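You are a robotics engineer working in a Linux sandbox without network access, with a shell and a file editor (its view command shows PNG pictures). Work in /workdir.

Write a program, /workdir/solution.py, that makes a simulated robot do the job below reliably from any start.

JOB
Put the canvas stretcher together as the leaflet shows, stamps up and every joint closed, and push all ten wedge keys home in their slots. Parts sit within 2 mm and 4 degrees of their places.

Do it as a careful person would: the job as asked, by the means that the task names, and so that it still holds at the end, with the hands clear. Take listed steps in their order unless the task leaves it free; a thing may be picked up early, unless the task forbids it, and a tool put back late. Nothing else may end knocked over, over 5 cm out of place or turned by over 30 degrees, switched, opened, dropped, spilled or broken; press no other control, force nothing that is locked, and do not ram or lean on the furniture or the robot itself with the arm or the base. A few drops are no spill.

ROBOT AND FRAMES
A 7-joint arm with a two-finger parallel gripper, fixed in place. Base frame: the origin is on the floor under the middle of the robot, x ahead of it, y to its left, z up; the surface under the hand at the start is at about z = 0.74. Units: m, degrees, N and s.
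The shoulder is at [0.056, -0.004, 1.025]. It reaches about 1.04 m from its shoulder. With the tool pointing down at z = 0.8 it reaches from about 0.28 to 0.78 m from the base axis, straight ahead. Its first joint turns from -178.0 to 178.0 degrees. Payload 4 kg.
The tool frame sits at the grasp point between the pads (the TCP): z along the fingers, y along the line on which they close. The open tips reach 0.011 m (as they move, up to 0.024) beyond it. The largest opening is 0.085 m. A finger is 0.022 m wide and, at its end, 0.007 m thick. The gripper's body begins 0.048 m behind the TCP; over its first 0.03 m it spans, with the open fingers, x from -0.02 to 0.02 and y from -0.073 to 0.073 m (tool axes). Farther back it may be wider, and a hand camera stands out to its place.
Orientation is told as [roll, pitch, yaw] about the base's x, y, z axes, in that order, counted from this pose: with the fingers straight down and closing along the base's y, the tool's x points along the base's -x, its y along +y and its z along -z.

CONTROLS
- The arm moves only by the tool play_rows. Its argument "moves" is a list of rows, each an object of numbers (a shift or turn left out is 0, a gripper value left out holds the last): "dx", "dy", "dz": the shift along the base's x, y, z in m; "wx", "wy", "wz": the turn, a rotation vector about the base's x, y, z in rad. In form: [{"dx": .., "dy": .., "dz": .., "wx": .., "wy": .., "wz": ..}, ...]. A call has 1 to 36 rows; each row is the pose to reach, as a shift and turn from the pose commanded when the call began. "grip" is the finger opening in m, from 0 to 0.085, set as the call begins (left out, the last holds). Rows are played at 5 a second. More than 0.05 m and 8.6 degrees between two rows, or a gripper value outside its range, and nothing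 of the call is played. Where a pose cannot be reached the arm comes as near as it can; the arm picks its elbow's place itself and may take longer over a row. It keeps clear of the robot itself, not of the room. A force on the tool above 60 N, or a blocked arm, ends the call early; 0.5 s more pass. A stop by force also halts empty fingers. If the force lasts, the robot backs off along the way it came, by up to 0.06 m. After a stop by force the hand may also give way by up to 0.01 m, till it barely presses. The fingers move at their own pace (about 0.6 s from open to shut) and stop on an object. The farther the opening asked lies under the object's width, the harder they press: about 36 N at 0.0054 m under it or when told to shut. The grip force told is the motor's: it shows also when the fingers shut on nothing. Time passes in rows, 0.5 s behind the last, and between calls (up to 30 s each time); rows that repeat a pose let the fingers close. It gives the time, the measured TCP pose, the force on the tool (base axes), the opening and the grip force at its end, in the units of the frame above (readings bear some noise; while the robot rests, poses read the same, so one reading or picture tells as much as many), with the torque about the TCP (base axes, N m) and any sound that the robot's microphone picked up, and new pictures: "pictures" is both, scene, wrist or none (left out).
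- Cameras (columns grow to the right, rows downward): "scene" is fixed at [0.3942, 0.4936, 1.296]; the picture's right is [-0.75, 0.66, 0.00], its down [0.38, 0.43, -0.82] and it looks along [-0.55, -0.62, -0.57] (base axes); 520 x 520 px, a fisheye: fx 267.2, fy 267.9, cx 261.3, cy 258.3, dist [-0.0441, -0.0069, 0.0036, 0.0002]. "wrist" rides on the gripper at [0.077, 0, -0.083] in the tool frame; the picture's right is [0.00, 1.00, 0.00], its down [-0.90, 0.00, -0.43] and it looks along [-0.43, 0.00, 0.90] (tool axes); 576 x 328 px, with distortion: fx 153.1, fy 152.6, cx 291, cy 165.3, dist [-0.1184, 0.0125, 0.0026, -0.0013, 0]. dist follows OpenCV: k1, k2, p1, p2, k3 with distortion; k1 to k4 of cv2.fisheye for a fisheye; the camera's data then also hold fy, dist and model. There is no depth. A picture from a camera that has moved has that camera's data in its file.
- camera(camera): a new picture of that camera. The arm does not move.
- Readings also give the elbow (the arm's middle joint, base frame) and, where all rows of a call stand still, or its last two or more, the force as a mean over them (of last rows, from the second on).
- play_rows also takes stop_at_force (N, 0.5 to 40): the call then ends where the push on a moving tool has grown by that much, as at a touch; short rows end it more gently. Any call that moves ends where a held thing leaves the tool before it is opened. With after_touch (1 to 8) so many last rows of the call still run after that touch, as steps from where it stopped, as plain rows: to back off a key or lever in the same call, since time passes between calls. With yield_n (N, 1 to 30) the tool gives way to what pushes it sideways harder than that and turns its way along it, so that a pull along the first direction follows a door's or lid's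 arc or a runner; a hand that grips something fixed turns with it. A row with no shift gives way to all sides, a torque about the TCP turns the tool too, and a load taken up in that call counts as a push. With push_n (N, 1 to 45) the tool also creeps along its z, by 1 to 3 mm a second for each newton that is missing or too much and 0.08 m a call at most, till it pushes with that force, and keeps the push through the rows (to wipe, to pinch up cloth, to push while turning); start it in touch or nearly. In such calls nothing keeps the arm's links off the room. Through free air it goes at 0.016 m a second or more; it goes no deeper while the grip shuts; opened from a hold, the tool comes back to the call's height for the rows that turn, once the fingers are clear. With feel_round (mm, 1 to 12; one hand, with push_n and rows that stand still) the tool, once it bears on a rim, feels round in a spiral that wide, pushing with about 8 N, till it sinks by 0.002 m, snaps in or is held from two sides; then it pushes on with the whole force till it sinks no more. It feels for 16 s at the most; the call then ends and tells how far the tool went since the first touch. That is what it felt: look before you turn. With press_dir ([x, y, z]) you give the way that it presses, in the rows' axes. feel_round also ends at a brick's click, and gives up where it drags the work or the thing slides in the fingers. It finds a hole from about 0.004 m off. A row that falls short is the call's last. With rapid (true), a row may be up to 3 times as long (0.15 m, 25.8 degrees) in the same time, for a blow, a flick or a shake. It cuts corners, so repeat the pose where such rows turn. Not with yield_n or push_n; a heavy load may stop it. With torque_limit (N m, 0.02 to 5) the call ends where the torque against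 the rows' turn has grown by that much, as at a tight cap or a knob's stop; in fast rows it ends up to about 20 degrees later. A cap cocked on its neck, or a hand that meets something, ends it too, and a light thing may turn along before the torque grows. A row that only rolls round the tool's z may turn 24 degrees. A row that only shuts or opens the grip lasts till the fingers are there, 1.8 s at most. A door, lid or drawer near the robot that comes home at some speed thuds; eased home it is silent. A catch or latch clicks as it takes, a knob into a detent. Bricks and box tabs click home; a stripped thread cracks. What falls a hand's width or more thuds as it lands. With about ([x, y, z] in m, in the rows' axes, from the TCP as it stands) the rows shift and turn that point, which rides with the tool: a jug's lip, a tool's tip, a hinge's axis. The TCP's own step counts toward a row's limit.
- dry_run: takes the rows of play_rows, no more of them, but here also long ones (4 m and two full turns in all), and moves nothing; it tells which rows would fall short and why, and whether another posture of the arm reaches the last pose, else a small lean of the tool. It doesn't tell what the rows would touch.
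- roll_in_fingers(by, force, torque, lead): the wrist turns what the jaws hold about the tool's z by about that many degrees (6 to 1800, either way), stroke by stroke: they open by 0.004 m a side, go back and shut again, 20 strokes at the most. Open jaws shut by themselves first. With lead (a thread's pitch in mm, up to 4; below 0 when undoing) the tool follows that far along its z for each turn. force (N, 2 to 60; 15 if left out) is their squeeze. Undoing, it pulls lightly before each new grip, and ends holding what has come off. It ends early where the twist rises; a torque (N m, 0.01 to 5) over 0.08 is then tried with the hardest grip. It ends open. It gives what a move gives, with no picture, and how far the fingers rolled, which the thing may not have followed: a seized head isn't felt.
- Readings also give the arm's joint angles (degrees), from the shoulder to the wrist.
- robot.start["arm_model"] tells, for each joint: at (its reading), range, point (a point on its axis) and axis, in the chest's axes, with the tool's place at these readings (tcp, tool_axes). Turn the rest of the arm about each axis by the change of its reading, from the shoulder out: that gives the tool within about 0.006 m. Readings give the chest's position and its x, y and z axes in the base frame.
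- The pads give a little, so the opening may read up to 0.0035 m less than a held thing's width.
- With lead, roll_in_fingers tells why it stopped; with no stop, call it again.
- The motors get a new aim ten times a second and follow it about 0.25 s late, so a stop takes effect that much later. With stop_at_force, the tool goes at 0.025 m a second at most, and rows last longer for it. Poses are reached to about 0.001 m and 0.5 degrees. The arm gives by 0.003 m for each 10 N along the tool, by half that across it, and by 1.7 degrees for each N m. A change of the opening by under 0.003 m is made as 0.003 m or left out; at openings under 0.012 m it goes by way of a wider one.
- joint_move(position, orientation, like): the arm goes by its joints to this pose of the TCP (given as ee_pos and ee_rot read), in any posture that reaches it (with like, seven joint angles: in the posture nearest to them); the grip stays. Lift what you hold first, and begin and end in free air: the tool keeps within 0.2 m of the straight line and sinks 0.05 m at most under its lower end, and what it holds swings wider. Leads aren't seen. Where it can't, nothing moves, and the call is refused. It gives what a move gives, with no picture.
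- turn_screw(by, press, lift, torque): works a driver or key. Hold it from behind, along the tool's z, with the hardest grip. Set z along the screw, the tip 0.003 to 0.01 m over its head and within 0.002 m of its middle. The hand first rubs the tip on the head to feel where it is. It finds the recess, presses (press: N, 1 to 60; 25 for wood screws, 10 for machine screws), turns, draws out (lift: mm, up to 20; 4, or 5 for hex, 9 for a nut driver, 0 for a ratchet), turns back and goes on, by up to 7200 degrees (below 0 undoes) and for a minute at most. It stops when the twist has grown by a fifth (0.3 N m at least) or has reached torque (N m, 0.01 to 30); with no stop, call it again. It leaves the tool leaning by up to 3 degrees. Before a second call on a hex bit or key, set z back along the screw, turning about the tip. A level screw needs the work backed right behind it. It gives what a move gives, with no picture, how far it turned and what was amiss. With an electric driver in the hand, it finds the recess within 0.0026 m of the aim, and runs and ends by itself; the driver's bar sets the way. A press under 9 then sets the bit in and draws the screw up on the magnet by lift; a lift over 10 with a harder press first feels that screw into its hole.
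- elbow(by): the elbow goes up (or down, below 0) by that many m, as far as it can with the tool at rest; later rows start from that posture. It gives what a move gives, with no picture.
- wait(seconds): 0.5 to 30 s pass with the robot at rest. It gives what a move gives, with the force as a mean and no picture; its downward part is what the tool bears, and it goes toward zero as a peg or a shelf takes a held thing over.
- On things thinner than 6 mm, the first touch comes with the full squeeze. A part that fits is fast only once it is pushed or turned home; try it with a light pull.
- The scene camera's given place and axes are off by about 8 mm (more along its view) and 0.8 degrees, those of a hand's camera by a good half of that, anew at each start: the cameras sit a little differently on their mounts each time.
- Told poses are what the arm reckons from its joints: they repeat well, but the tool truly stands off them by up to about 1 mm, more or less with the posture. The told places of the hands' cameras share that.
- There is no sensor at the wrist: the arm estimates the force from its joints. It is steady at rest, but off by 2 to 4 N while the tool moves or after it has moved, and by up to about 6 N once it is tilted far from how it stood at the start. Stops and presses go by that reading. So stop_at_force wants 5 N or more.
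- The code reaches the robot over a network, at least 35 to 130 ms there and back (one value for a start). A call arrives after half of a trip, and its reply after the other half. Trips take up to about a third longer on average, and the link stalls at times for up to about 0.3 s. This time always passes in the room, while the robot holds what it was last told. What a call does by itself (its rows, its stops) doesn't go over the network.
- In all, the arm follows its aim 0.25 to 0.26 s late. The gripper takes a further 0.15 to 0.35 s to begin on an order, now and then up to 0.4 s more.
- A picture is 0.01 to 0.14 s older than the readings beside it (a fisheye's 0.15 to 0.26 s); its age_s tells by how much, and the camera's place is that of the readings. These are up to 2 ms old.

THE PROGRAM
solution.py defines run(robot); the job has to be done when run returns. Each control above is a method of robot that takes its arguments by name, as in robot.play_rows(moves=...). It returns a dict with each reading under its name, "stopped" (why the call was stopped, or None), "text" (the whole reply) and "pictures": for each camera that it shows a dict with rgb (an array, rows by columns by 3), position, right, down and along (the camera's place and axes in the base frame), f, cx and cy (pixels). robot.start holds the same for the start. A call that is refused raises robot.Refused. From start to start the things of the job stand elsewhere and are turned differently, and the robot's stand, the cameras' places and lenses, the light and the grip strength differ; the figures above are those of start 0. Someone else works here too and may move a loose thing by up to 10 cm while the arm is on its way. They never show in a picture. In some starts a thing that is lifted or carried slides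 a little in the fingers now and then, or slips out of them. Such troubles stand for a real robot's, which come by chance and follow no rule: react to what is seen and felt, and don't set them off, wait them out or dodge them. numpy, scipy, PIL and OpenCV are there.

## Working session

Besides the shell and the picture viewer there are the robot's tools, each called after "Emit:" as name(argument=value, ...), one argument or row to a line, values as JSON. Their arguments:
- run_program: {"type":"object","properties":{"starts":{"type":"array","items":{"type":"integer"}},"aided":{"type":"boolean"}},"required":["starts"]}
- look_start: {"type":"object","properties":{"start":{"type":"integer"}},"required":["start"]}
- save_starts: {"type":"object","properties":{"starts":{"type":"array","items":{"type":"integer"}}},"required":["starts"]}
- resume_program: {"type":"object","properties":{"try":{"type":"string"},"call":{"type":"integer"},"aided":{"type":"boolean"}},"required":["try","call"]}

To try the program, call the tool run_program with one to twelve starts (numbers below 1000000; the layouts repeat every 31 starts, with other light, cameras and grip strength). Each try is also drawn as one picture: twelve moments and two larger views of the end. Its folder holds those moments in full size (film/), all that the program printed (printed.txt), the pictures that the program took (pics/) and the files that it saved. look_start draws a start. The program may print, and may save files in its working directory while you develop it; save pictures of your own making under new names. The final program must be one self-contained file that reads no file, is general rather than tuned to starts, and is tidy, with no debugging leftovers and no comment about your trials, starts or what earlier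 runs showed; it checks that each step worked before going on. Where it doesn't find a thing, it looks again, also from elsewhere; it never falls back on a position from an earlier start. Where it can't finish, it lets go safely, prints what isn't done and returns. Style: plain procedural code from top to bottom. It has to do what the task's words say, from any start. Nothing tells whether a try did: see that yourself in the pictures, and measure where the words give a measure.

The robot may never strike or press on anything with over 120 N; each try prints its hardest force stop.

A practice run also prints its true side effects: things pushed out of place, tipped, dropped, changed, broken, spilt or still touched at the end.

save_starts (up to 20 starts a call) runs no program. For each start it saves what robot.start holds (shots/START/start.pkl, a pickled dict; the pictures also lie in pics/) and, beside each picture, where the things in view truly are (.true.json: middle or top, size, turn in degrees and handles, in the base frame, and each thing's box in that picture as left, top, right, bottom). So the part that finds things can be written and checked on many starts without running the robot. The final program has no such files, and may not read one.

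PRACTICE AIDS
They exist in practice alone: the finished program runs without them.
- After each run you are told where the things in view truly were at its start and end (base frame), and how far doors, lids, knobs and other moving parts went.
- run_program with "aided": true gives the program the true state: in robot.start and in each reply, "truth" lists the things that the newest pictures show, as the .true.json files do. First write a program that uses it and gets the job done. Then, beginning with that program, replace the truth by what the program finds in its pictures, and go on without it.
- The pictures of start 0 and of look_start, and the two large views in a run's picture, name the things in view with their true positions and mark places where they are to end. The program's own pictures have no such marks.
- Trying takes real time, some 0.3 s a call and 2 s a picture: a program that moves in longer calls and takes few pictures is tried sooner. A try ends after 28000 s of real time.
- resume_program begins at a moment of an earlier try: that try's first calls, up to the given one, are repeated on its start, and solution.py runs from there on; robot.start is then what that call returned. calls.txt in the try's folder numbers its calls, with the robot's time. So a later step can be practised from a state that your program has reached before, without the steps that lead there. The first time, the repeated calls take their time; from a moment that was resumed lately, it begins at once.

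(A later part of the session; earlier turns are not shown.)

```bash
cd /workdir && grep -v "^   T" runs/029_start41/log.txt | awk '$1+0>=225 && $1+0<=300 && /travel<(carry|grasp)|feel<carry|move<carry/ || /^## \[(2[0-9][0-9]|1[7-9][0-9])\]/' | cut -c1-180; grep "bench" runs/029_start*/log.txt | cut -c1-100
```

```text
## [170]   check [-0.2 -0.7  0. ] 1.0 34
## [185] middle bar: -0.4 mm short of its place
## [190]   long bar at [ 0.4197 -0.2757 -3.047 ] edges 1.00 stamp -0.71
## [192]   check [-0.2 -0.4  0.1] 1.0 126
## [200]   the bar cannot be laid down there
## [225]   spot [ 0.419 -0.275 -3.037] 0.84
## [227]   spot [ 0.421 -0.276 -3.037] 0.82
## [229]   long bar at [ 0.419  -0.2754 -3.0448] edges 1.00 stamp -0.74
230 369.4 travel<grasp_bar<bring<close_frame d=[60.4, -70.4, -111.8] [0.4659, -0.2705, 0.8054] [0.2, 27.7, 5.4] F[-0.4, 0.9, 0.0] op0.0509 [-8, 59, 36, 69, -13, 79, -134]  
## [231]   check [-0.3 -0.1 -0. ] 1.0 126
236 380.0 travel<carry_bar<bring<close_frame d=[-168.5, 157.8, -0.3] [0.3247, -0.1598, 0.8071] [0.4, 27.5, 99.4] F[-0.4, -2.4, -2.6] op0.0399 [30, 35, 48, 144, 30, 0, -100]  
237 381.0 travel<carry_bar<bring<close_frame d=[-9.4, 64.4, -0.2] [0.3257, -0.1601, 0.807] [0.3, 27.4, 100.3] F[-0.4, -1.8, -1.7] op0.0399 [30, 35, 48, 145, 30, 0, -100]  
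238 382.0 shift<move<carry_bar<bring d=[-58.4, 109.3, -16.0] [0.3263, -0.1592, 0.8075] [0.8, 27.1, 101.1] F[-0.9, -0.8, -2.4] op0.0399 [29, 35, 47, 144, 30, 0, -99]  
239 387.3 shift<feel<carry_bar<bring d=[-0.0, -0.0, -34.0] [0.3156, -0.1622, 0.7846] [3.6, 27.1, 101.5] F[-2.9, -0.7, -1.8] op0.0399 [6, 34, 15, 144, 97, 18, -170] stopped in row 5
## [239]   the bar cannot be laid down there
240 388.2 shift<move<carry_bar<bring d=[0.0, 0.0, 22.4] [0.316, -0.1615, 0.8068] [3.6, 27.1, 101.5] F[-1.4, 0.5, -3.4] op0.0399 [7, 29, 16, 143, 80, 19, -151]  
241 393.1 travel<carry_bar<bring<close_frame d=[29.5, -108.8, 0.1] [0.315, -0.1662, 0.8068] [4.0, 27.1, 109.9] F[-0.3, 1.1, -2.0] op0.0399 [-54, 69, -85, 144, 87, 97, -159]  
242 394.1 travel<carry_bar<bring<close_frame d=[100.2, -2.6, 0.1] [0.3208, -0.1679, 0.808] [4.0, 26.8, 113.9] F[0.5, 0.4, -2.9] op0.0399 [-56, 69, -86, 145, 88, 96, -154]  
243 395.9 shift<feel<carry_bar<bring d=[-0.0, -0.0, -50.0] [0.3228, -0.1682, 0.7881] [4.4, 26.6, 114.1] F[-0.9, -0.9, 0.1] op0.0399 [-54, 76, -86, 145, 92, 102, -156] stopped in ro
## [264]   spot [ 0.326 -0.199 -4.336] 0.63
## [266]   spot [ 0.327 -0.197 -4.336] 0.79
## [268]   top 0.7792 tips 0.7625
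## [272]   grope 0.0426
## [272]   lifting the bar off what it lies on
274 457.9 travel<carry_bar<free_bar<track_bar d=[74.5, -104.6, -0.1] [0.4002, -0.3012, 0.823] [0.1, -0.1, 171.3] F[-0.2, -0.9, -1.6] op0.0403 [-41, 35, 0, 102, 0, 41, 32]  
275 458.7 shift<move<carry_bar<free_bar d=[0.9, -0.4, -15.2] [0.4016, -0.3018, 0.808] [0.1, 0.0, 171.8] F[-1.0, -0.8, -0.7] op0.0403 [-42, 37, 0, 103, 0, 39, 32]  
276 461.2 shift<feel<carry_bar<free_bar d=[-0.0, -0.0, -53.5] [0.4017, -0.3019, 0.7688] [0.3, 0.1, 171.7] F[-1.4, -0.6, 0.7] op0.0399 [-41, 41, 0, 104, 0, 33, 32] stopped in row 7:
## [281]   spot [ 0.399 -0.303 -3.289] 0.86
## [283]   spot [ 0.401 -0.302 -3.289] 0.84
## [285]   long bar at [ 0.3995 -0.3019 -0.1428] edges 1.00 stamp -0.70
286 475.4 travel<grasp_bar<bring<close_frame d=[-64.0, -69.0, -111.5] [0.3413, -0.293, 0.8057] [-0.1, 20.5, 172.0] F[-0.5, 1.1, -0.3] op0.0505 [-79, 34, -29, 127, 4, 8, 44]  
## [287]   check [ 0.  -0.3 -0. ] 1.0 91
292 486.8 travel<carry_bar<bring<close_frame d=[-87.3, 225.8, -0.4] [0.2672, -0.069, 0.8064] [0.3, 20.8, -89.9] F[-0.9, 0.3, -0.8] op0.0399 [-82, 43, -59, 136, 33, 33, 87]  
293 487.5 shift<move<carry_bar<bring d=[0.2, -0.0, -15.6] [0.2682, -0.0692, 0.7908] [-0.3, 20.4, -90.2] F[-1.4, -0.4, 0.0] op0.0399 [-78, 44, -54, 137, 36, 30, 85]  
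294 489.4 shift<feel<carry_bar<bring d=[-0.0, -0.0, -34.0] [0.2675, -0.0688, 0.767] [-0.3, 20.5, -90.2] F[-1.0, -0.4, 1.9] op0.0399 [-74, 47, -48, 137, 41, 25, 83] stopped in row 5
## [299]   long bar at [ 0.2675 -0.0233  1.5686] edges 1.00 stamp 0.68
runs/029_start31/log.txt:1 8.2 straighten<high_view<search_fence<get_to_know_the_bench<assemble d=[0
runs/029_start31/log.txt:2 PIC picture<high_view<search_fence<get_to_know_the_bench<assemble
runs/029_start31/log.txt:3 11.3 straighten<high_view<search_fence<get_to_know_the_bench<assemble d=[
runs/029_start31/log.txt:4 PIC picture<high_view<search_fence<get_to_know_the_bench<assemble
runs/029_start31/log.txt:5 19.2 straighten<high_view<survey<get_to_know_the_bench<assemble d=[0, 0, 
runs/029_start31/log.txt:6 PIC picture<high_view<survey<get_to_know_the_bench<assemble
runs/029_start31/log.txt:7 21.4 straighten<high_view<survey<get_to_know_the_bench<assemble d=[0, 0, 
runs/029_start31/log.txt:8 PIC picture<high_view<survey<get_to_know_the_bench<assemble
runs/029_start31/log.txt:9 23.9 straighten<high_view<survey<get_to_know_the_bench<assemble d=[0, 0, 
runs/029_start31/log.txt:10 PIC picture<high_view<survey<get_to_know_the_bench<assemble
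runs/029_start31/log.txt:11 27.1 straighten<high_view<survey<get_to_know_the_bench<assemble d=[0, 0,
runs/029_start31/log.txt:12 PIC picture<high_view<survey<get_to_know_the_bench<assemble
runs/029_start31/log.txt:13 29.1 straighten<high_view<survey<get_to_know_the_bench<assemble d=[0, 0,
runs/029_start31/log.txt:14 PIC picture<high_view<survey<get_to_know_the_bench<assemble
runs/029_start31/log.txt:15 31.4 straighten<high_view<survey<get_to_know_the_bench<assemble d=[0, 0,
runs/029_start31/log.txt:16 PIC picture<high_view<survey<get_to_know_the_bench<assemble
runs/029_start31/log.txt:17 33.8 straighten<high_view<survey<get_to_know_the_bench<assemble d=[0, 0,
runs/029_start31/log.txt:18 PIC picture<high_view<survey<get_to_know_the_bench<assemble
runs/029_start31/log.txt:19 36.4 straighten<high_view<survey<get_to_know_the_bench<assemble d=[0, 0,
runs/029_start31/log.txt:20 PIC picture<high_view<survey<get_to_know_the_bench<assemble
runs/029_start31/log.txt:21 48.2 travel<look_at<calibrate<get_to_know_the_bench d=[501.8, 195.6, -23
runs/029_start31/log.txt:22 PIC picture<look_at<calibrate<get_to_know_the_bench<assemble
runs/029_start31/log.txt:23 51.2 travel<look_at<calibrate<get_to_know_the_bench d=[-106.0, 114.8, 10
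runs/029_start31/log.txt:24 PIC picture<look_at<calibrate<get_to_know_the_bench<assemble
runs/029_start31/log.txt:25 53.6 travel<look_at<calibrate<get_to_know_the_bench d=[36.0, -2.2, -100.
runs/029_start31/log.txt:26 PIC picture<look_at<calibrate<get_to_know_the_bench<assemble
runs/029_start31/log.txt:27 56.6 travel<look_at<calibrate<get_to_know_the_bench d=[-107.2, -137.6, 1
runs/029_start31/log.txt:28 PIC picture<look_at<calibrate<get_to_know_the_bench<assemble
runs/029_start31/log.txt:29 59.0 travel<look_at<calibrate<get_to_know_the_bench d=[5.2, 36.5, -101.0
runs/029_start31/log.txt:30 PIC picture<look_at<calibrate<get_to_know_the_bench<assemble
runs/029_start31/log.txt:31 62.0 travel<look_at<calibrate<get_to_know_the_bench d=[137.9, -71.9, 60.
runs/029_start31/log.txt:32 PIC picture<look_at<calibrate<get_to_know_the_bench<assemble
runs/029_start31/log.txt:33 77.2 travel<look_at<see_fence<get_to_know_the_bench d=[-5.9, 24.4, 20.5]
runs/029_start31/log.txt:34 PIC picture<look_at<see_fence<get_to_know_the_bench<assemble
runs/029_start31/log.txt:## [34] bench [ 0.6684 -0.307  -2.3529] leaflet [-0.029  0.399  0.084] 10 k
runs/029_start32/log.txt:1 7.8 straighten<high_view<search_fence<get_to_know_the_bench<assemble d=[0
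runs/029_start32/log.txt:2 PIC picture<high_view<search_fence<get_to_know_the_bench<assemble
runs/029_start32/log.txt:3 10.6 straighten<high_view<search_fence<get_to_know_the_bench<assemble d=[
runs/029_start32/log.txt:4 PIC picture<high_view<search_fence<get_to_know_the_bench<assemble
runs/029_start32/log.txt:5 16.9 straighten<high_view<survey<get_to_know_the_bench<assemble d=[0, 0, 
runs/029_start32/log.txt:6 PIC picture<high_view<survey<get_to_know_the_bench<assemble
runs/029_start32/log.txt:7 19.1 straighten<high_view<survey<get_to_know_the_bench<assemble d=[0, 0, 
runs/029_start32/log.txt:8 PIC picture<high_view<survey<get_to_know_the_bench<assemble
runs/029_start32/log.txt:9 22.0 straighten<high_view<survey<get_to_know_the_bench<assemble d=[0, 0, 
runs/029_start32/log.txt:10 PIC picture<high_view<survey<get_to_know_the_bench<assemble
runs/029_start32/log.txt:11 25.4 straighten<high_view<survey<get_to_know_the_bench<assemble d=[0, 0,
runs/029_start32/log.txt:12 PIC picture<high_view<survey<get_to_know_the_bench<assemble
runs/029_start32/log.txt:13 27.1 straighten<high_view<survey<get_to_know_the_bench<assemble d=[0, 0,
runs/029_start32/log.txt:14 PIC picture<high_view<survey<get_to_know_the_bench<assemble
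runs/029_start32/log.txt:15 29.4 straighten<high_view<survey<get_to_know_the_bench<assemble d=[0, 0,
runs/029_start32/log.txt:16 PIC picture<high_view<survey<get_to_know_the_bench<assemble
runs/029_start32/log.txt:17 31.8 straighten<high_view<survey<get_to_know_the_bench<assemble d=[0, 0,
runs/029_start32/log.txt:18 PIC picture<high_view<survey<get_to_know_the_bench<assemble
runs/029_start32/log.txt:19 34.2 straighten<high_view<survey<get_to_know_the_bench<assemble d=[0, 0,
runs/029_start32/log.txt:20 PIC picture<high_view<survey<get_to_know_the_bench<assemble
runs/029_start32/log.txt:21 46.2 travel<look_at<calibrate<get_to_know_the_bench d=[88.6, 484.8, -233
runs/029_start32/log.txt:22 PIC picture<look_at<calibrate<get_to_know_the_bench<assemble
runs/029_start32/log.txt:23 48.9 travel<look_at<calibrate<get_to_know_the_bench d=[-155.3, 6.0, 100.
runs/029_start32/log.txt:24 PIC picture<look_at<calibrate<get_to_know_the_bench<assemble
runs/029_start32/log.txt:25 51.1 travel<look_at<calibrate<get_to_know_the_bench d=[26.9, 23.8, -100.
runs/029_start32/log.txt:26 PIC picture<look_at<calibrate<get_to_know_the_bench<assemble
runs/029_start32/log.txt:27 53.8 travel<look_at<calibrate<get_to_know_the_bench d=[21.8, -172.9, 100
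runs/029_start32/log.txt:28 PIC picture<look_at<calibrate<get_to_know_the_bench<assemble
runs/029_start32/log.txt:29 56.0 travel<look_at<calibrate<get_to_know_the_bench d=[-22.9, 29.2, -100
runs/029_start32/log.txt:30 PIC picture<look_at<calibrate<get_to_know_the_bench<assemble
runs/029_start32/log.txt:31 58.8 travel<look_at<calibrate<get_to_know_the_bench d=[148.0, 46.2, 60.9
runs/029_start32/log.txt:32 PIC picture<look_at<calibrate<get_to_know_the_bench<assemble
runs/029_start32/log.txt:33 73.5 travel<look_at<see_fence<get_to_know_the_bench d=[-5.3, -83.1, 20.0
runs/029_start32/log.txt:34 PIC picture<look_at<see_fence<get_to_know_the_bench<assemble
runs/029_start32/log.txt:## [34] bench [ 0.5911  0.1043 -1.5674] leaflet [-0.141  0.295  0.12 ] 10 k
runs/029_start34/log.txt:1 6.7 straighten<high_view<search_fence<get_to_know_the_bench<assemble d=[0
runs/029_start34/log.txt:2 PIC picture<high_view<search_fence<get_to_know_the_bench<assemble
runs/029_start34/log.txt:3 9.5 straighten<high_view<search_fence<get_to_know_the_bench<assemble d=[0
runs/029_start34/log.txt:4 PIC picture<high_view<search_fence<get_to_know_the_bench<assemble
runs/029_start34/log.txt:5 17.5 straighten<high_view<survey<get_to_know_the_bench<assemble d=[0, 0, 
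runs/029_start34/log.txt:6 PIC picture<high_view<survey<get_to_know_the_bench<assemble
runs/029_start34/log.txt:7 20.0 straighten<high_view<survey<get_to_know_the_bench<assemble d=[0, 0, 
runs/029_start34/log.txt:8 PIC picture<high_view<survey<get_to_know_the_bench<assemble
runs/029_start34/log.txt:9 22.8 straighten<high_view<survey<get_to_know_the_bench<assemble d=[0, 0, 
runs/029_start34/log.txt:10 PIC picture<high_view<survey<get_to_know_the_bench<assemble
runs/029_start34/log.txt:11 25.4 straighten<high_view<survey<get_to_know_the_bench<assemble d=[0, 0,
runs/029_start34/log.txt:12 PIC picture<high_view<survey<get_to_know_the_bench<assemble
runs/029_start34/log.txt:13 27.1 straighten<high_view<survey<get_to_know_the_bench<assemble d=[0, 0,
runs/029_start34/log.txt:14 PIC picture<high_view<survey<get_to_know_the_bench<assemble
runs/029_start34/log.txt:15 29.5 straighten<high_view<survey<get_to_know_the_bench<assemble d=[0, 0,
runs/029_start34/log.txt:16 PIC picture<high_view<survey<get_to_know_the_bench<assemble
runs/029_start34/log.txt:17 31.5 straighten<high_view<survey<get_to_know_the_bench<assemble d=[0, 0,
runs/029_start34/log.txt:18 PIC picture<high_view<survey<get_to_know_the_bench<assemble
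runs/029_start34/log.txt:19 33.9 straighten<high_view<survey<get_to_know_the_bench<assemble d=[0, 0,
runs/029_start34/log.txt:20 PIC picture<high_view<survey<get_to_know_the_bench<assemble
runs/029_start34/log.txt:21 44.6 travel<look_at<calibrate<get_to_know_the_bench d=[321.6, 107.0, -23
runs/029_start34/log.txt:22 PIC picture<look_at<calibrate<get_to_know_the_bench<assemble
runs/029_start34/log.txt:23 47.5 travel<look_at<calibrate<get_to_know_the_bench d=[-56.9, 144.9, 100
runs/029_start34/log.txt:24 PIC picture<look_at<calibrate<get_to_know_the_bench<assemble
runs/029_start34/log.txt:25 49.7 travel<look_at<calibrate<get_to_know_the_bench d=[31.7, -14.7, -100
runs/029_start34/log.txt:26 PIC picture<look_at<calibrate<get_to_know_the_bench<assemble
runs/029_start34/log.txt:27 52.5 travel<look_at<calibrate<get_to_know_the_bench d=[-148.7, -89.3, 10
runs/029_start34/log.txt:28 PIC picture<look_at<calibrate<get_to_know_the_bench<assemble
runs/029_start34/log.txt:29 54.8 travel<look_at<calibrate<get_to_know_the_bench d=[17.2, 32.5, -100.
runs/029_start34/log.txt:30 PIC picture<look_at<calibrate<get_to_know_the_bench<assemble
runs/029_start34/log.txt:31 57.6 travel<look_at<calibrate<get_to_know_the_bench d=[102.2, -118.3, 60
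runs/029_start34/log.txt:32 PIC picture<look_at<calibrate<get_to_know_the_bench<assemble
runs/029_start34/log.txt:33 72.9 travel<look_at<see_fence<get_to_know_the_bench d=[91.3, 61.0, 19.9]
runs/029_start34/log.txt:34 PIC picture<look_at<see_fence<get_to_know_the_bench<assemble
runs/029_start34/log.txt:## [34] bench [ 0.5617 -0.3435 -2.3525] leaflet [-0.137  0.299  0.072] 10 k
runs/029_start35/log.txt:1 8.5 straighten<high_view<search_fence<get_to_know_the_bench<assemble d=[0
runs/029_start35/log.txt:2 PIC picture<high_view<search_fence<get_to_know_the_bench<assemble
runs/029_start35/log.txt:3 11.5 straighten<high_view<search_fence<get_to_know_the_bench<assemble d=[
runs/029_start35/log.txt:4 PIC picture<high_view<search_fence<get_to_know_the_bench<assemble
runs/029_start35/log.txt:5 19.6 straighten<high_view<survey<get_to_know_the_bench<assemble d=[0, 0, 
runs/029_start35/log.txt:6 PIC picture<high_view<survey<get_to_know_the_bench<assemble
runs/029_start35/log.txt:7 21.8 straighten<high_view<survey<get_to_know_the_bench<assemble d=[0, 0, 
runs/029_start35/log.txt:8 PIC picture<high_view<survey<get_to_know_the_bench<assemble
runs/029_start35/log.txt:9 24.2 straighten<high_view<survey<get_to_know_the_bench<assemble d=[0, 0, 
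runs/029_start35/log.txt:10 PIC picture<high_view<survey<get_to_know_the_bench<assemble
runs/029_start35/log.txt:11 26.8 straighten<high_view<survey<get_to_know_the_bench<assemble d=[0, 0,
runs/029_start35/log.txt:12 PIC picture<high_view<survey<get_to_know_the_bench<assemble
runs/029_start35/log.txt:13 28.8 straighten<high_view<survey<get_to_know_the_bench<assemble d=[0, 0,
runs/029_start35/log.txt:14 PIC picture<high_view<survey<get_to_know_the_bench<assemble
< truncated lines 156-299 >
...ench<assemble
runs/029_start42/log.txt:19 34.3 straighten<high_view<survey<get_to_know_the_bench<assemble d=[0, 0,
runs/029_start42/log.txt:20 PIC picture<high_view<survey<get_to_know_the_bench<assemble
runs/029_start42/log.txt:21 46.7 travel<look_at<calibrate<get_to_know_the_bench d=[508.3, 78.0, -233
runs/029_start42/log.txt:22 PIC picture<look_at<calibrate<get_to_know_the_bench<assemble
runs/029_start42/log.txt:23 50.0 travel<look_at<calibrate<get_to_know_the_bench d=[-88.4, 128.1, 100
runs/029_start42/log.txt:24 PIC picture<look_at<calibrate<get_to_know_the_bench<assemble
runs/029_start42/log.txt:25 52.2 travel<look_at<calibrate<get_to_know_the_bench d=[34.9, -7.7, -99.5
runs/029_start42/log.txt:26 PIC picture<look_at<calibrate<get_to_know_the_bench<assemble
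runs/029_start42/log.txt:27 54.9 travel<look_at<calibrate<get_to_know_the_bench d=[-124.7, -120.5, 9
runs/029_start42/log.txt:28 PIC picture<look_at<calibrate<get_to_know_the_bench<assemble
runs/029_start42/log.txt:29 57.2 travel<look_at<calibrate<get_to_know_the_bench d=[9.8, 35.2, -101.1
runs/029_start42/log.txt:30 PIC picture<look_at<calibrate<get_to_know_the_bench<assemble
runs/029_start42/log.txt:31 60.2 travel<look_at<calibrate<get_to_know_the_bench d=[125.8, -91.0, 60.
runs/029_start42/log.txt:32 PIC picture<look_at<calibrate<get_to_know_the_bench<assemble
runs/029_start42/log.txt:33 75.7 travel<look_at<see_fence<get_to_know_the_bench d=[-4.1, 138.1, 20.4
runs/029_start42/log.txt:34 PIC picture<look_at<see_fence<get_to_know_the_bench<assemble
runs/029_start42/log.txt:## [34] bench [ 0.6687 -0.3077 -2.3534] leaflet [0.027 0.459 0.068] 10 keys
runs/029_start43/log.txt:1 8.2 straighten<high_view<search_fence<get_to_know_the_bench<assemble d=[0
runs/029_start43/log.txt:2 PIC picture<high_view<search_fence<get_to_know_the_bench<assemble
runs/029_start43/log.txt:3 11.1 straighten<high_view<search_fence<get_to_know_the_bench<assemble d=[
runs/029_start43/log.txt:4 PIC picture<high_view<search_fence<get_to_know_the_bench<assemble
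runs/029_start43/log.txt:5 19.1 straighten<high_view<survey<get_to_know_the_bench<assemble d=[0, 0, 
runs/029_start43/log.txt:6 PIC picture<high_view<survey<get_to_know_the_bench<assemble
runs/029_start43/log.txt:7 21.1 straighten<high_view<survey<get_to_know_the_bench<assemble d=[0, 0, 
runs/029_start43/log.txt:8 PIC picture<high_view<survey<get_to_know_the_bench<assemble
runs/029_start43/log.txt:9 23.7 straighten<high_view<survey<get_to_know_the_bench<assemble d=[0, 0, 
runs/029_start43/log.txt:10 PIC picture<high_view<survey<get_to_know_the_bench<assemble
runs/029_start43/log.txt:11 26.3 straighten<high_view<survey<get_to_know_the_bench<assemble d=[0, 0,
runs/029_start43/log.txt:12 PIC picture<high_view<survey<get_to_know_the_bench<assemble
runs/029_start43/log.txt:13 28.3 straighten<high_view<survey<get_to_know_the_bench<assemble d=[0, 0,
runs/029_start43/log.txt:14 PIC picture<high_view<survey<get_to_know_the_bench<assemble
runs/029_start43/log.txt:15 30.6 straighten<high_view<survey<get_to_know_the_bench<assemble d=[0, 0,
runs/029_start43/log.txt:16 PIC picture<high_view<survey<get_to_know_the_bench<assemble
runs/029_start43/log.txt:17 32.8 straighten<high_view<survey<get_to_know_the_bench<assemble d=[0, 0,
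runs/029_start43/log.txt:18 PIC picture<high_view<survey<get_to_know_the_bench<assemble
runs/029_start43/log.txt:19 35.2 straighten<high_view<survey<get_to_know_the_bench<assemble d=[0, 0,
runs/029_start43/log.txt:20 PIC picture<high_view<survey<get_to_know_the_bench<assemble
runs/029_start43/log.txt:21 47.3 travel<look_at<calibrate<get_to_know_the_bench d=[543.4, 197.3, -23
runs/029_start43/log.txt:22 PIC picture<look_at<calibrate<get_to_know_the_bench<assemble
runs/029_start43/log.txt:23 50.4 travel<look_at<calibrate<get_to_know_the_bench d=[-110.2, 110.0, 99
runs/029_start43/log.txt:24 PIC picture<look_at<calibrate<get_to_know_the_bench<assemble
runs/029_start43/log.txt:25 52.7 travel<look_at<calibrate<get_to_know_the_bench d=[34.7, -0.4, -100.
runs/029_start43/log.txt:26 PIC picture<look_at<calibrate<get_to_know_the_bench<assemble
runs/029_start43/log.txt:27 55.5 travel<look_at<calibrate<get_to_know_the_bench d=[-100.5, -141.7, 1
runs/029_start43/log.txt:28 PIC picture<look_at<calibrate<get_to_know_the_bench<assemble
runs/029_start43/log.txt:29 57.8 travel<look_at<calibrate<get_to_know_the_bench d=[3.2, 35.8, -100.5
runs/029_start43/log.txt:30 PIC picture<look_at<calibrate<get_to_know_the_bench<assemble
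runs/029_start43/log.txt:31 60.6 travel<look_at<calibrate<get_to_know_the_bench d=[140.9, -66.3, 60.
runs/029_start43/log.txt:32 PIC picture<look_at<calibrate<get_to_know_the_bench<assemble
runs/029_start43/log.txt:33 75.5 travel<look_at<see_fence<get_to_know_the_bench d=[-51.6, 96.1, 20.8
runs/029_start43/log.txt:34 PIC picture<look_at<see_fence<get_to_know_the_bench<assemble
runs/029_start43/log.txt:## [34] bench [ 0.6681 -0.2374 -2.3527] leaflet [-0.133  0.319  0.072] 10 k
runs/029_start44/log.txt:1 8.9 straighten<high_view<search_fence<get_to_know_the_bench<assemble d=[0
runs/029_start44/log.txt:2 PIC picture<high_view<search_fence<get_to_know_the_bench<assemble
runs/029_start44/log.txt:3 11.7 straighten<high_view<search_fence<get_to_know_the_bench<assemble d=[
runs/029_start44/log.txt:4 PIC picture<high_view<search_fence<get_to_know_the_bench<assemble
runs/029_start44/log.txt:5 19.7 straighten<high_view<survey<get_to_know_the_bench<assemble d=[0, 0, 
runs/029_start44/log.txt:6 PIC picture<high_view<survey<get_to_know_the_bench<assemble
runs/029_start44/log.txt:7 21.7 straighten<high_view<survey<get_to_know_the_bench<assemble d=[0, 0, 
runs/029_start44/log.txt:8 PIC picture<high_view<survey<get_to_know_the_bench<assemble
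runs/029_start44/log.txt:9 24.0 straighten<high_view<survey<get_to_know_the_bench<assemble d=[0, 0, 
runs/029_start44/log.txt:10 PIC picture<high_view<survey<get_to_know_the_bench<assemble
runs/029_start44/log.txt:11 27.0 straighten<high_view<survey<get_to_know_the_bench<assemble d=[0, 0,
runs/029_start44/log.txt:12 PIC picture<high_view<survey<get_to_know_the_bench<assemble
runs/029_start44/log.txt:13 28.7 straighten<high_view<survey<get_to_know_the_bench<assemble d=[0, 0,
runs/029_start44/log.txt:14 PIC picture<high_view<survey<get_to_know_the_bench<assemble
runs/029_start44/log.txt:15 30.9 straighten<high_view<survey<get_to_know_the_bench<assemble d=[0, 0,
runs/029_start44/log.txt:16 PIC picture<high_view<survey<get_to_know_the_bench<assemble
runs/029_start44/log.txt:17 32.9 straighten<high_view<survey<get_to_know_the_bench<assemble d=[0, 0,
runs/029_start44/log.txt:18 PIC picture<high_view<survey<get_to_know_the_bench<assemble
runs/029_start44/log.txt:19 35.3 straighten<high_view<survey<get_to_know_the_bench<assemble d=[0, 0,
runs/029_start44/log.txt:20 PIC picture<high_view<survey<get_to_know_the_bench<assemble
runs/029_start44/log.txt:21 47.0 travel<look_at<calibrate<get_to_know_the_bench d=[366.7, 153.1, -23
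runs/029_start44/log.txt:22 PIC picture<look_at<calibrate<get_to_know_the_bench<assemble
runs/029_start44/log.txt:23 49.8 travel<look_at<calibrate<get_to_know_the_bench d=[-74.1, 136.9, 99.
runs/029_start44/log.txt:24 PIC picture<look_at<calibrate<get_to_know_the_bench<assemble
runs/029_start44/log.txt:25 52.0 travel<look_at<calibrate<get_to_know_the_bench d=[33.7, -11.0, -99.
runs/029_start44/log.txt:26 PIC picture<look_at<calibrate<get_to_know_the_bench<assemble
runs/029_start44/log.txt:27 54.9 travel<look_at<calibrate<get_to_know_the_bench d=[-137.6, -106.6, 1
runs/029_start44/log.txt:28 PIC picture<look_at<calibrate<get_to_know_the_bench<assemble
runs/029_start44/log.txt:29 57.2 travel<look_at<calibrate<get_to_know_the_bench d=[13.3, 34.6, -100.
runs/029_start44/log.txt:30 PIC picture<look_at<calibrate<get_to_know_the_bench<assemble
runs/029_start44/log.txt:31 60.0 travel<look_at<calibrate<get_to_know_the_bench d=[116.2, -104.2, 60
runs/029_start44/log.txt:32 PIC picture<look_at<calibrate<get_to_know_the_bench<assemble
runs/029_start44/log.txt:33 75.2 travel<look_at<see_fence<get_to_know_the_bench d=[78.8, 126.8, 20.5
runs/029_start44/log.txt:34 PIC picture<look_at<see_fence<get_to_know_the_bench<assemble
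runs/029_start44/log.txt:## [34] bench [ 0.5971 -0.2377 -2.3568] leaflet [-0.077  0.323  0.036] 10 k
runs/029_start45/log.txt:1 6.7 straighten<high_view<search_fence<get_to_know_the_bench<assemble d=[0
runs/029_start45/log.txt:2 PIC picture<high_view<search_fence<get_to_know_the_bench<assemble
runs/029_start45/log.txt:3 9.6 straighten<high_view<search_fence<get_to_know_the_bench<assemble d=[0
runs/029_start45/log.txt:4 PIC picture<high_view<search_fence<get_to_know_the_bench<assemble
runs/029_start45/log.txt:5 17.7 straighten<high_view<survey<get_to_know_the_bench<assemble d=[0, 0, 
runs/029_start45/log.txt:6 PIC picture<high_view<survey<get_to_know_the_bench<assemble
runs/029_start45/log.txt:7 19.6 straighten<high_view<survey<get_to_know_the_bench<assemble d=[0, 0, 
runs/029_start45/log.txt:8 PIC picture<high_view<survey<get_to_know_the_bench<assemble
runs/029_start45/log.txt:9 22.1 straighten<high_view<survey<get_to_know_the_bench<assemble d=[0, 0, 
runs/029_start45/log.txt:10 PIC picture<high_view<survey<get_to_know_the_bench<assemble
runs/029_start45/log.txt:11 25.3 straighten<high_view<survey<get_to_know_the_bench<assemble d=[0, 0,
runs/029_start45/log.txt:12 PIC picture<high_view<survey<get_to_know_the_bench<assemble
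runs/029_start45/log.txt:13 27.3 straighten<high_view<survey<get_to_know_the_bench<assemble d=[0, 0,
runs/029_start45/log.txt:14 PIC picture<high_view<survey<get_to_know_the_bench<assemble
runs/029_start45/log.txt:15 29.7 straighten<high_view<survey<get_to_know_the_bench<assemble d=[0, 0,
runs/029_start45/log.txt:16 PIC picture<high_view<survey<get_to_know_the_bench<assemble
runs/029_start45/log.txt:17 31.9 straighten<high_view<survey<get_to_know_the_bench<assemble d=[0, 0,
runs/029_start45/log.txt:18 PIC picture<high_view<survey<get_to_know_the_bench<assemble
runs/029_start45/log.txt:19 34.4 straighten<high_view<survey<get_to_know_the_bench<assemble d=[0, 0,
runs/029_start45/log.txt:20 PIC picture<high_view<survey<get_to_know_the_bench<assemble
runs/029_start45/log.txt:21 46.2 travel<look_at<calibrate<get_to_know_the_bench d=[481.4, 320.6, -23
runs/029_start45/log.txt:22 PIC picture<look_at<calibrate<get_to_know_the_bench<assemble
runs/029_start45/log.txt:23 49.1 travel<look_at<calibrate<get_to_know_the_bench d=[-123.5, 95.5, 100
runs/029_start45/log.txt:24 PIC picture<look_at<calibrate<get_to_know_the_bench<assemble
runs/029_start45/log.txt:25 51.4 travel<look_at<calibrate<get_to_know_the_bench d=[34.9, 3.9, -99.9]
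runs/029_start45/log.txt:26 PIC picture<look_at<calibrate<get_to_know_the_bench<assemble
runs/029_start45/log.txt:27 54.3 travel<look_at<calibrate<get_to_know_the_bench d=[-81.3, -153.1, 10
runs/029_start45/log.txt:28 PIC picture<look_at<calibrate<get_to_know_the_bench<assemble
runs/029_start45/log.txt:29 56.6 travel<look_at<calibrate<get_to_know_the_bench d=[-2.0, 36.6, -100.
runs/029_start45/log.txt:30 PIC picture<look_at<calibrate<get_to_know_the_bench<assemble
runs/029_start45/log.txt:31 59.5 travel<look_at<calibrate<get_to_know_the_bench d=[147.8, -48.4, 61.
runs/029_start45/log.txt:32 PIC picture<look_at<calibrate<get_to_know_the_bench<assemble
runs/029_start45/log.txt:33 74.7 travel<look_at<see_fence<get_to_know_the_bench d=[-97.3, -61.5, 20.
runs/029_start45/log.txt:34 PIC picture<look_at<see_fence<get_to_know_the_bench<assemble
runs/029_start45/log.txt:## [34] bench [ 0.5629 -0.2725 -2.3545] leaflet [-0.105  0.331  0.088] 10 k
runs/029_start46/log.txt:1 7.6 straighten<high_view<search_fence<get_to_know_the_bench<assemble d=[0
runs/029_start46/log.txt:2 PIC picture<high_view<search_fence<get_to_know_the_bench<assemble
runs/029_start46/log.txt:3 10.5 straighten<high_view<search_fence<get_to_know_the_bench<assemble d=[
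runs/029_start46/log.txt:4 PIC picture<high_view<search_fence<get_to_know_the_bench<assemble
runs/029_start46/log.txt:5 18.6 straighten<high_view<survey<get_to_know_the_bench<assemble d=[0, 0, 
runs/029_start46/log.txt:6 PIC picture<high_view<survey<get_to_know_the_bench<assemble
runs/029_start46/log.txt:7 20.6 straighten<high_view<survey<get_to_know_the_bench<assemble d=[0, 0, 
runs/029_start46/log.txt:8 PIC picture<high_view<survey<get_to_know_the_bench<assemble
runs/029_start46/log.txt:9 23.1 straighten<high_view<survey<get_to_know_the_bench<assemble d=[0, 0, 
runs/029_start46/log.txt:10 PIC picture<high_view<survey<get_to_know_the_bench<assemble
runs/029_start46/log.txt:11 26.3 straighten<high_view<survey<get_to_know_the_bench<assemble d=[0, 0,
runs/029_start46/log.txt:12 PIC picture<high_view<survey<get_to_know_the_bench<assemble
runs/029_start46/log.txt:13 28.2 straighten<high_view<survey<get_to_know_the_bench<assemble d=[0, 0,
runs/029_start46/log.txt:14 PIC picture<high_view<survey<get_to_know_the_bench<assemble
runs/029_start46/log.txt:15 30.6 straighten<high_view<survey<get_to_know_the_bench<assemble d=[0, 0,
runs/029_start46/log.txt:16 PIC picture<high_view<survey<get_to_know_the_bench<assemble
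runs/029_start46/log.txt:17 32.9 straighten<high_view<survey<get_to_know_the_bench<assemble d=[0, 0,
runs/029_start46/log.txt:18 PIC picture<high_view<survey<get_to_know_the_bench<assemble
runs/029_start46/log.txt:19 35.5 straighten<high_view<survey<get_to_know_the_bench<assemble d=[0, 0,
runs/029_start46/log.txt:20 PIC picture<high_view<survey<get_to_know_the_bench<assemble
runs/029_start46/log.txt:21 47.0 travel<look_at<calibrate<get_to_know_the_bench d=[490.3, 441.0, -23
runs/029_start46/log.txt:22 PIC picture<look_at<calibrate<get_to_know_the_bench<assemble
runs/029_start46/log.txt:23 50.0 travel<look_at<calibrate<get_to_know_the_bench d=[-142.4, 61.9, 100
runs/029_start46/log.txt:24 PIC picture<look_at<calibrate<get_to_know_the_bench<assemble
runs/029_start46/log.txt:25 52.4 travel<look_at<calibrate<get_to_know_the_bench d=[33.2, 12.3, -100.
runs/029_start46/log.txt:26 PIC picture<look_at<calibrate<get_to_know_the_bench<assemble
runs/029_start46/log.txt:27 55.4 travel<look_at<calibrate<get_to_know_the_bench d=[-42.1, -169.0, 10
runs/029_start46/log.txt:28 PIC picture<look_at<calibrate<get_to_know_the_bench<assemble
runs/029_start46/log.txt:29 57.8 travel<look_at<calibrate<get_to_know_the_bench d=[-10.1, 35.7, -101
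runs/029_start46/log.txt:30 PIC picture<look_at<calibrate<get_to_know_the_bench<assemble
runs/029_start46/log.txt:31 60.8 travel<look_at<calibrate<get_to_know_the_bench d=[155.1, -10.0, 61.
runs/029_start46/log.txt:32 PIC picture<look_at<calibrate<get_to_know_the_bench<assemble
runs/029_start46/log.txt:33 77.5 travel<look_at<see_fence<get_to_know_the_bench d=[-97.7, -140.6, 19
runs/029_start46/log.txt:34 PIC picture<look_at<see_fence<get_to_know_the_bench<assemble
runs/029_start46/log.txt:## [34] bench [ 0.5972 -0.2368 -2.3533] leaflet [-0.033  0.403  0.06 ] 10 k
```

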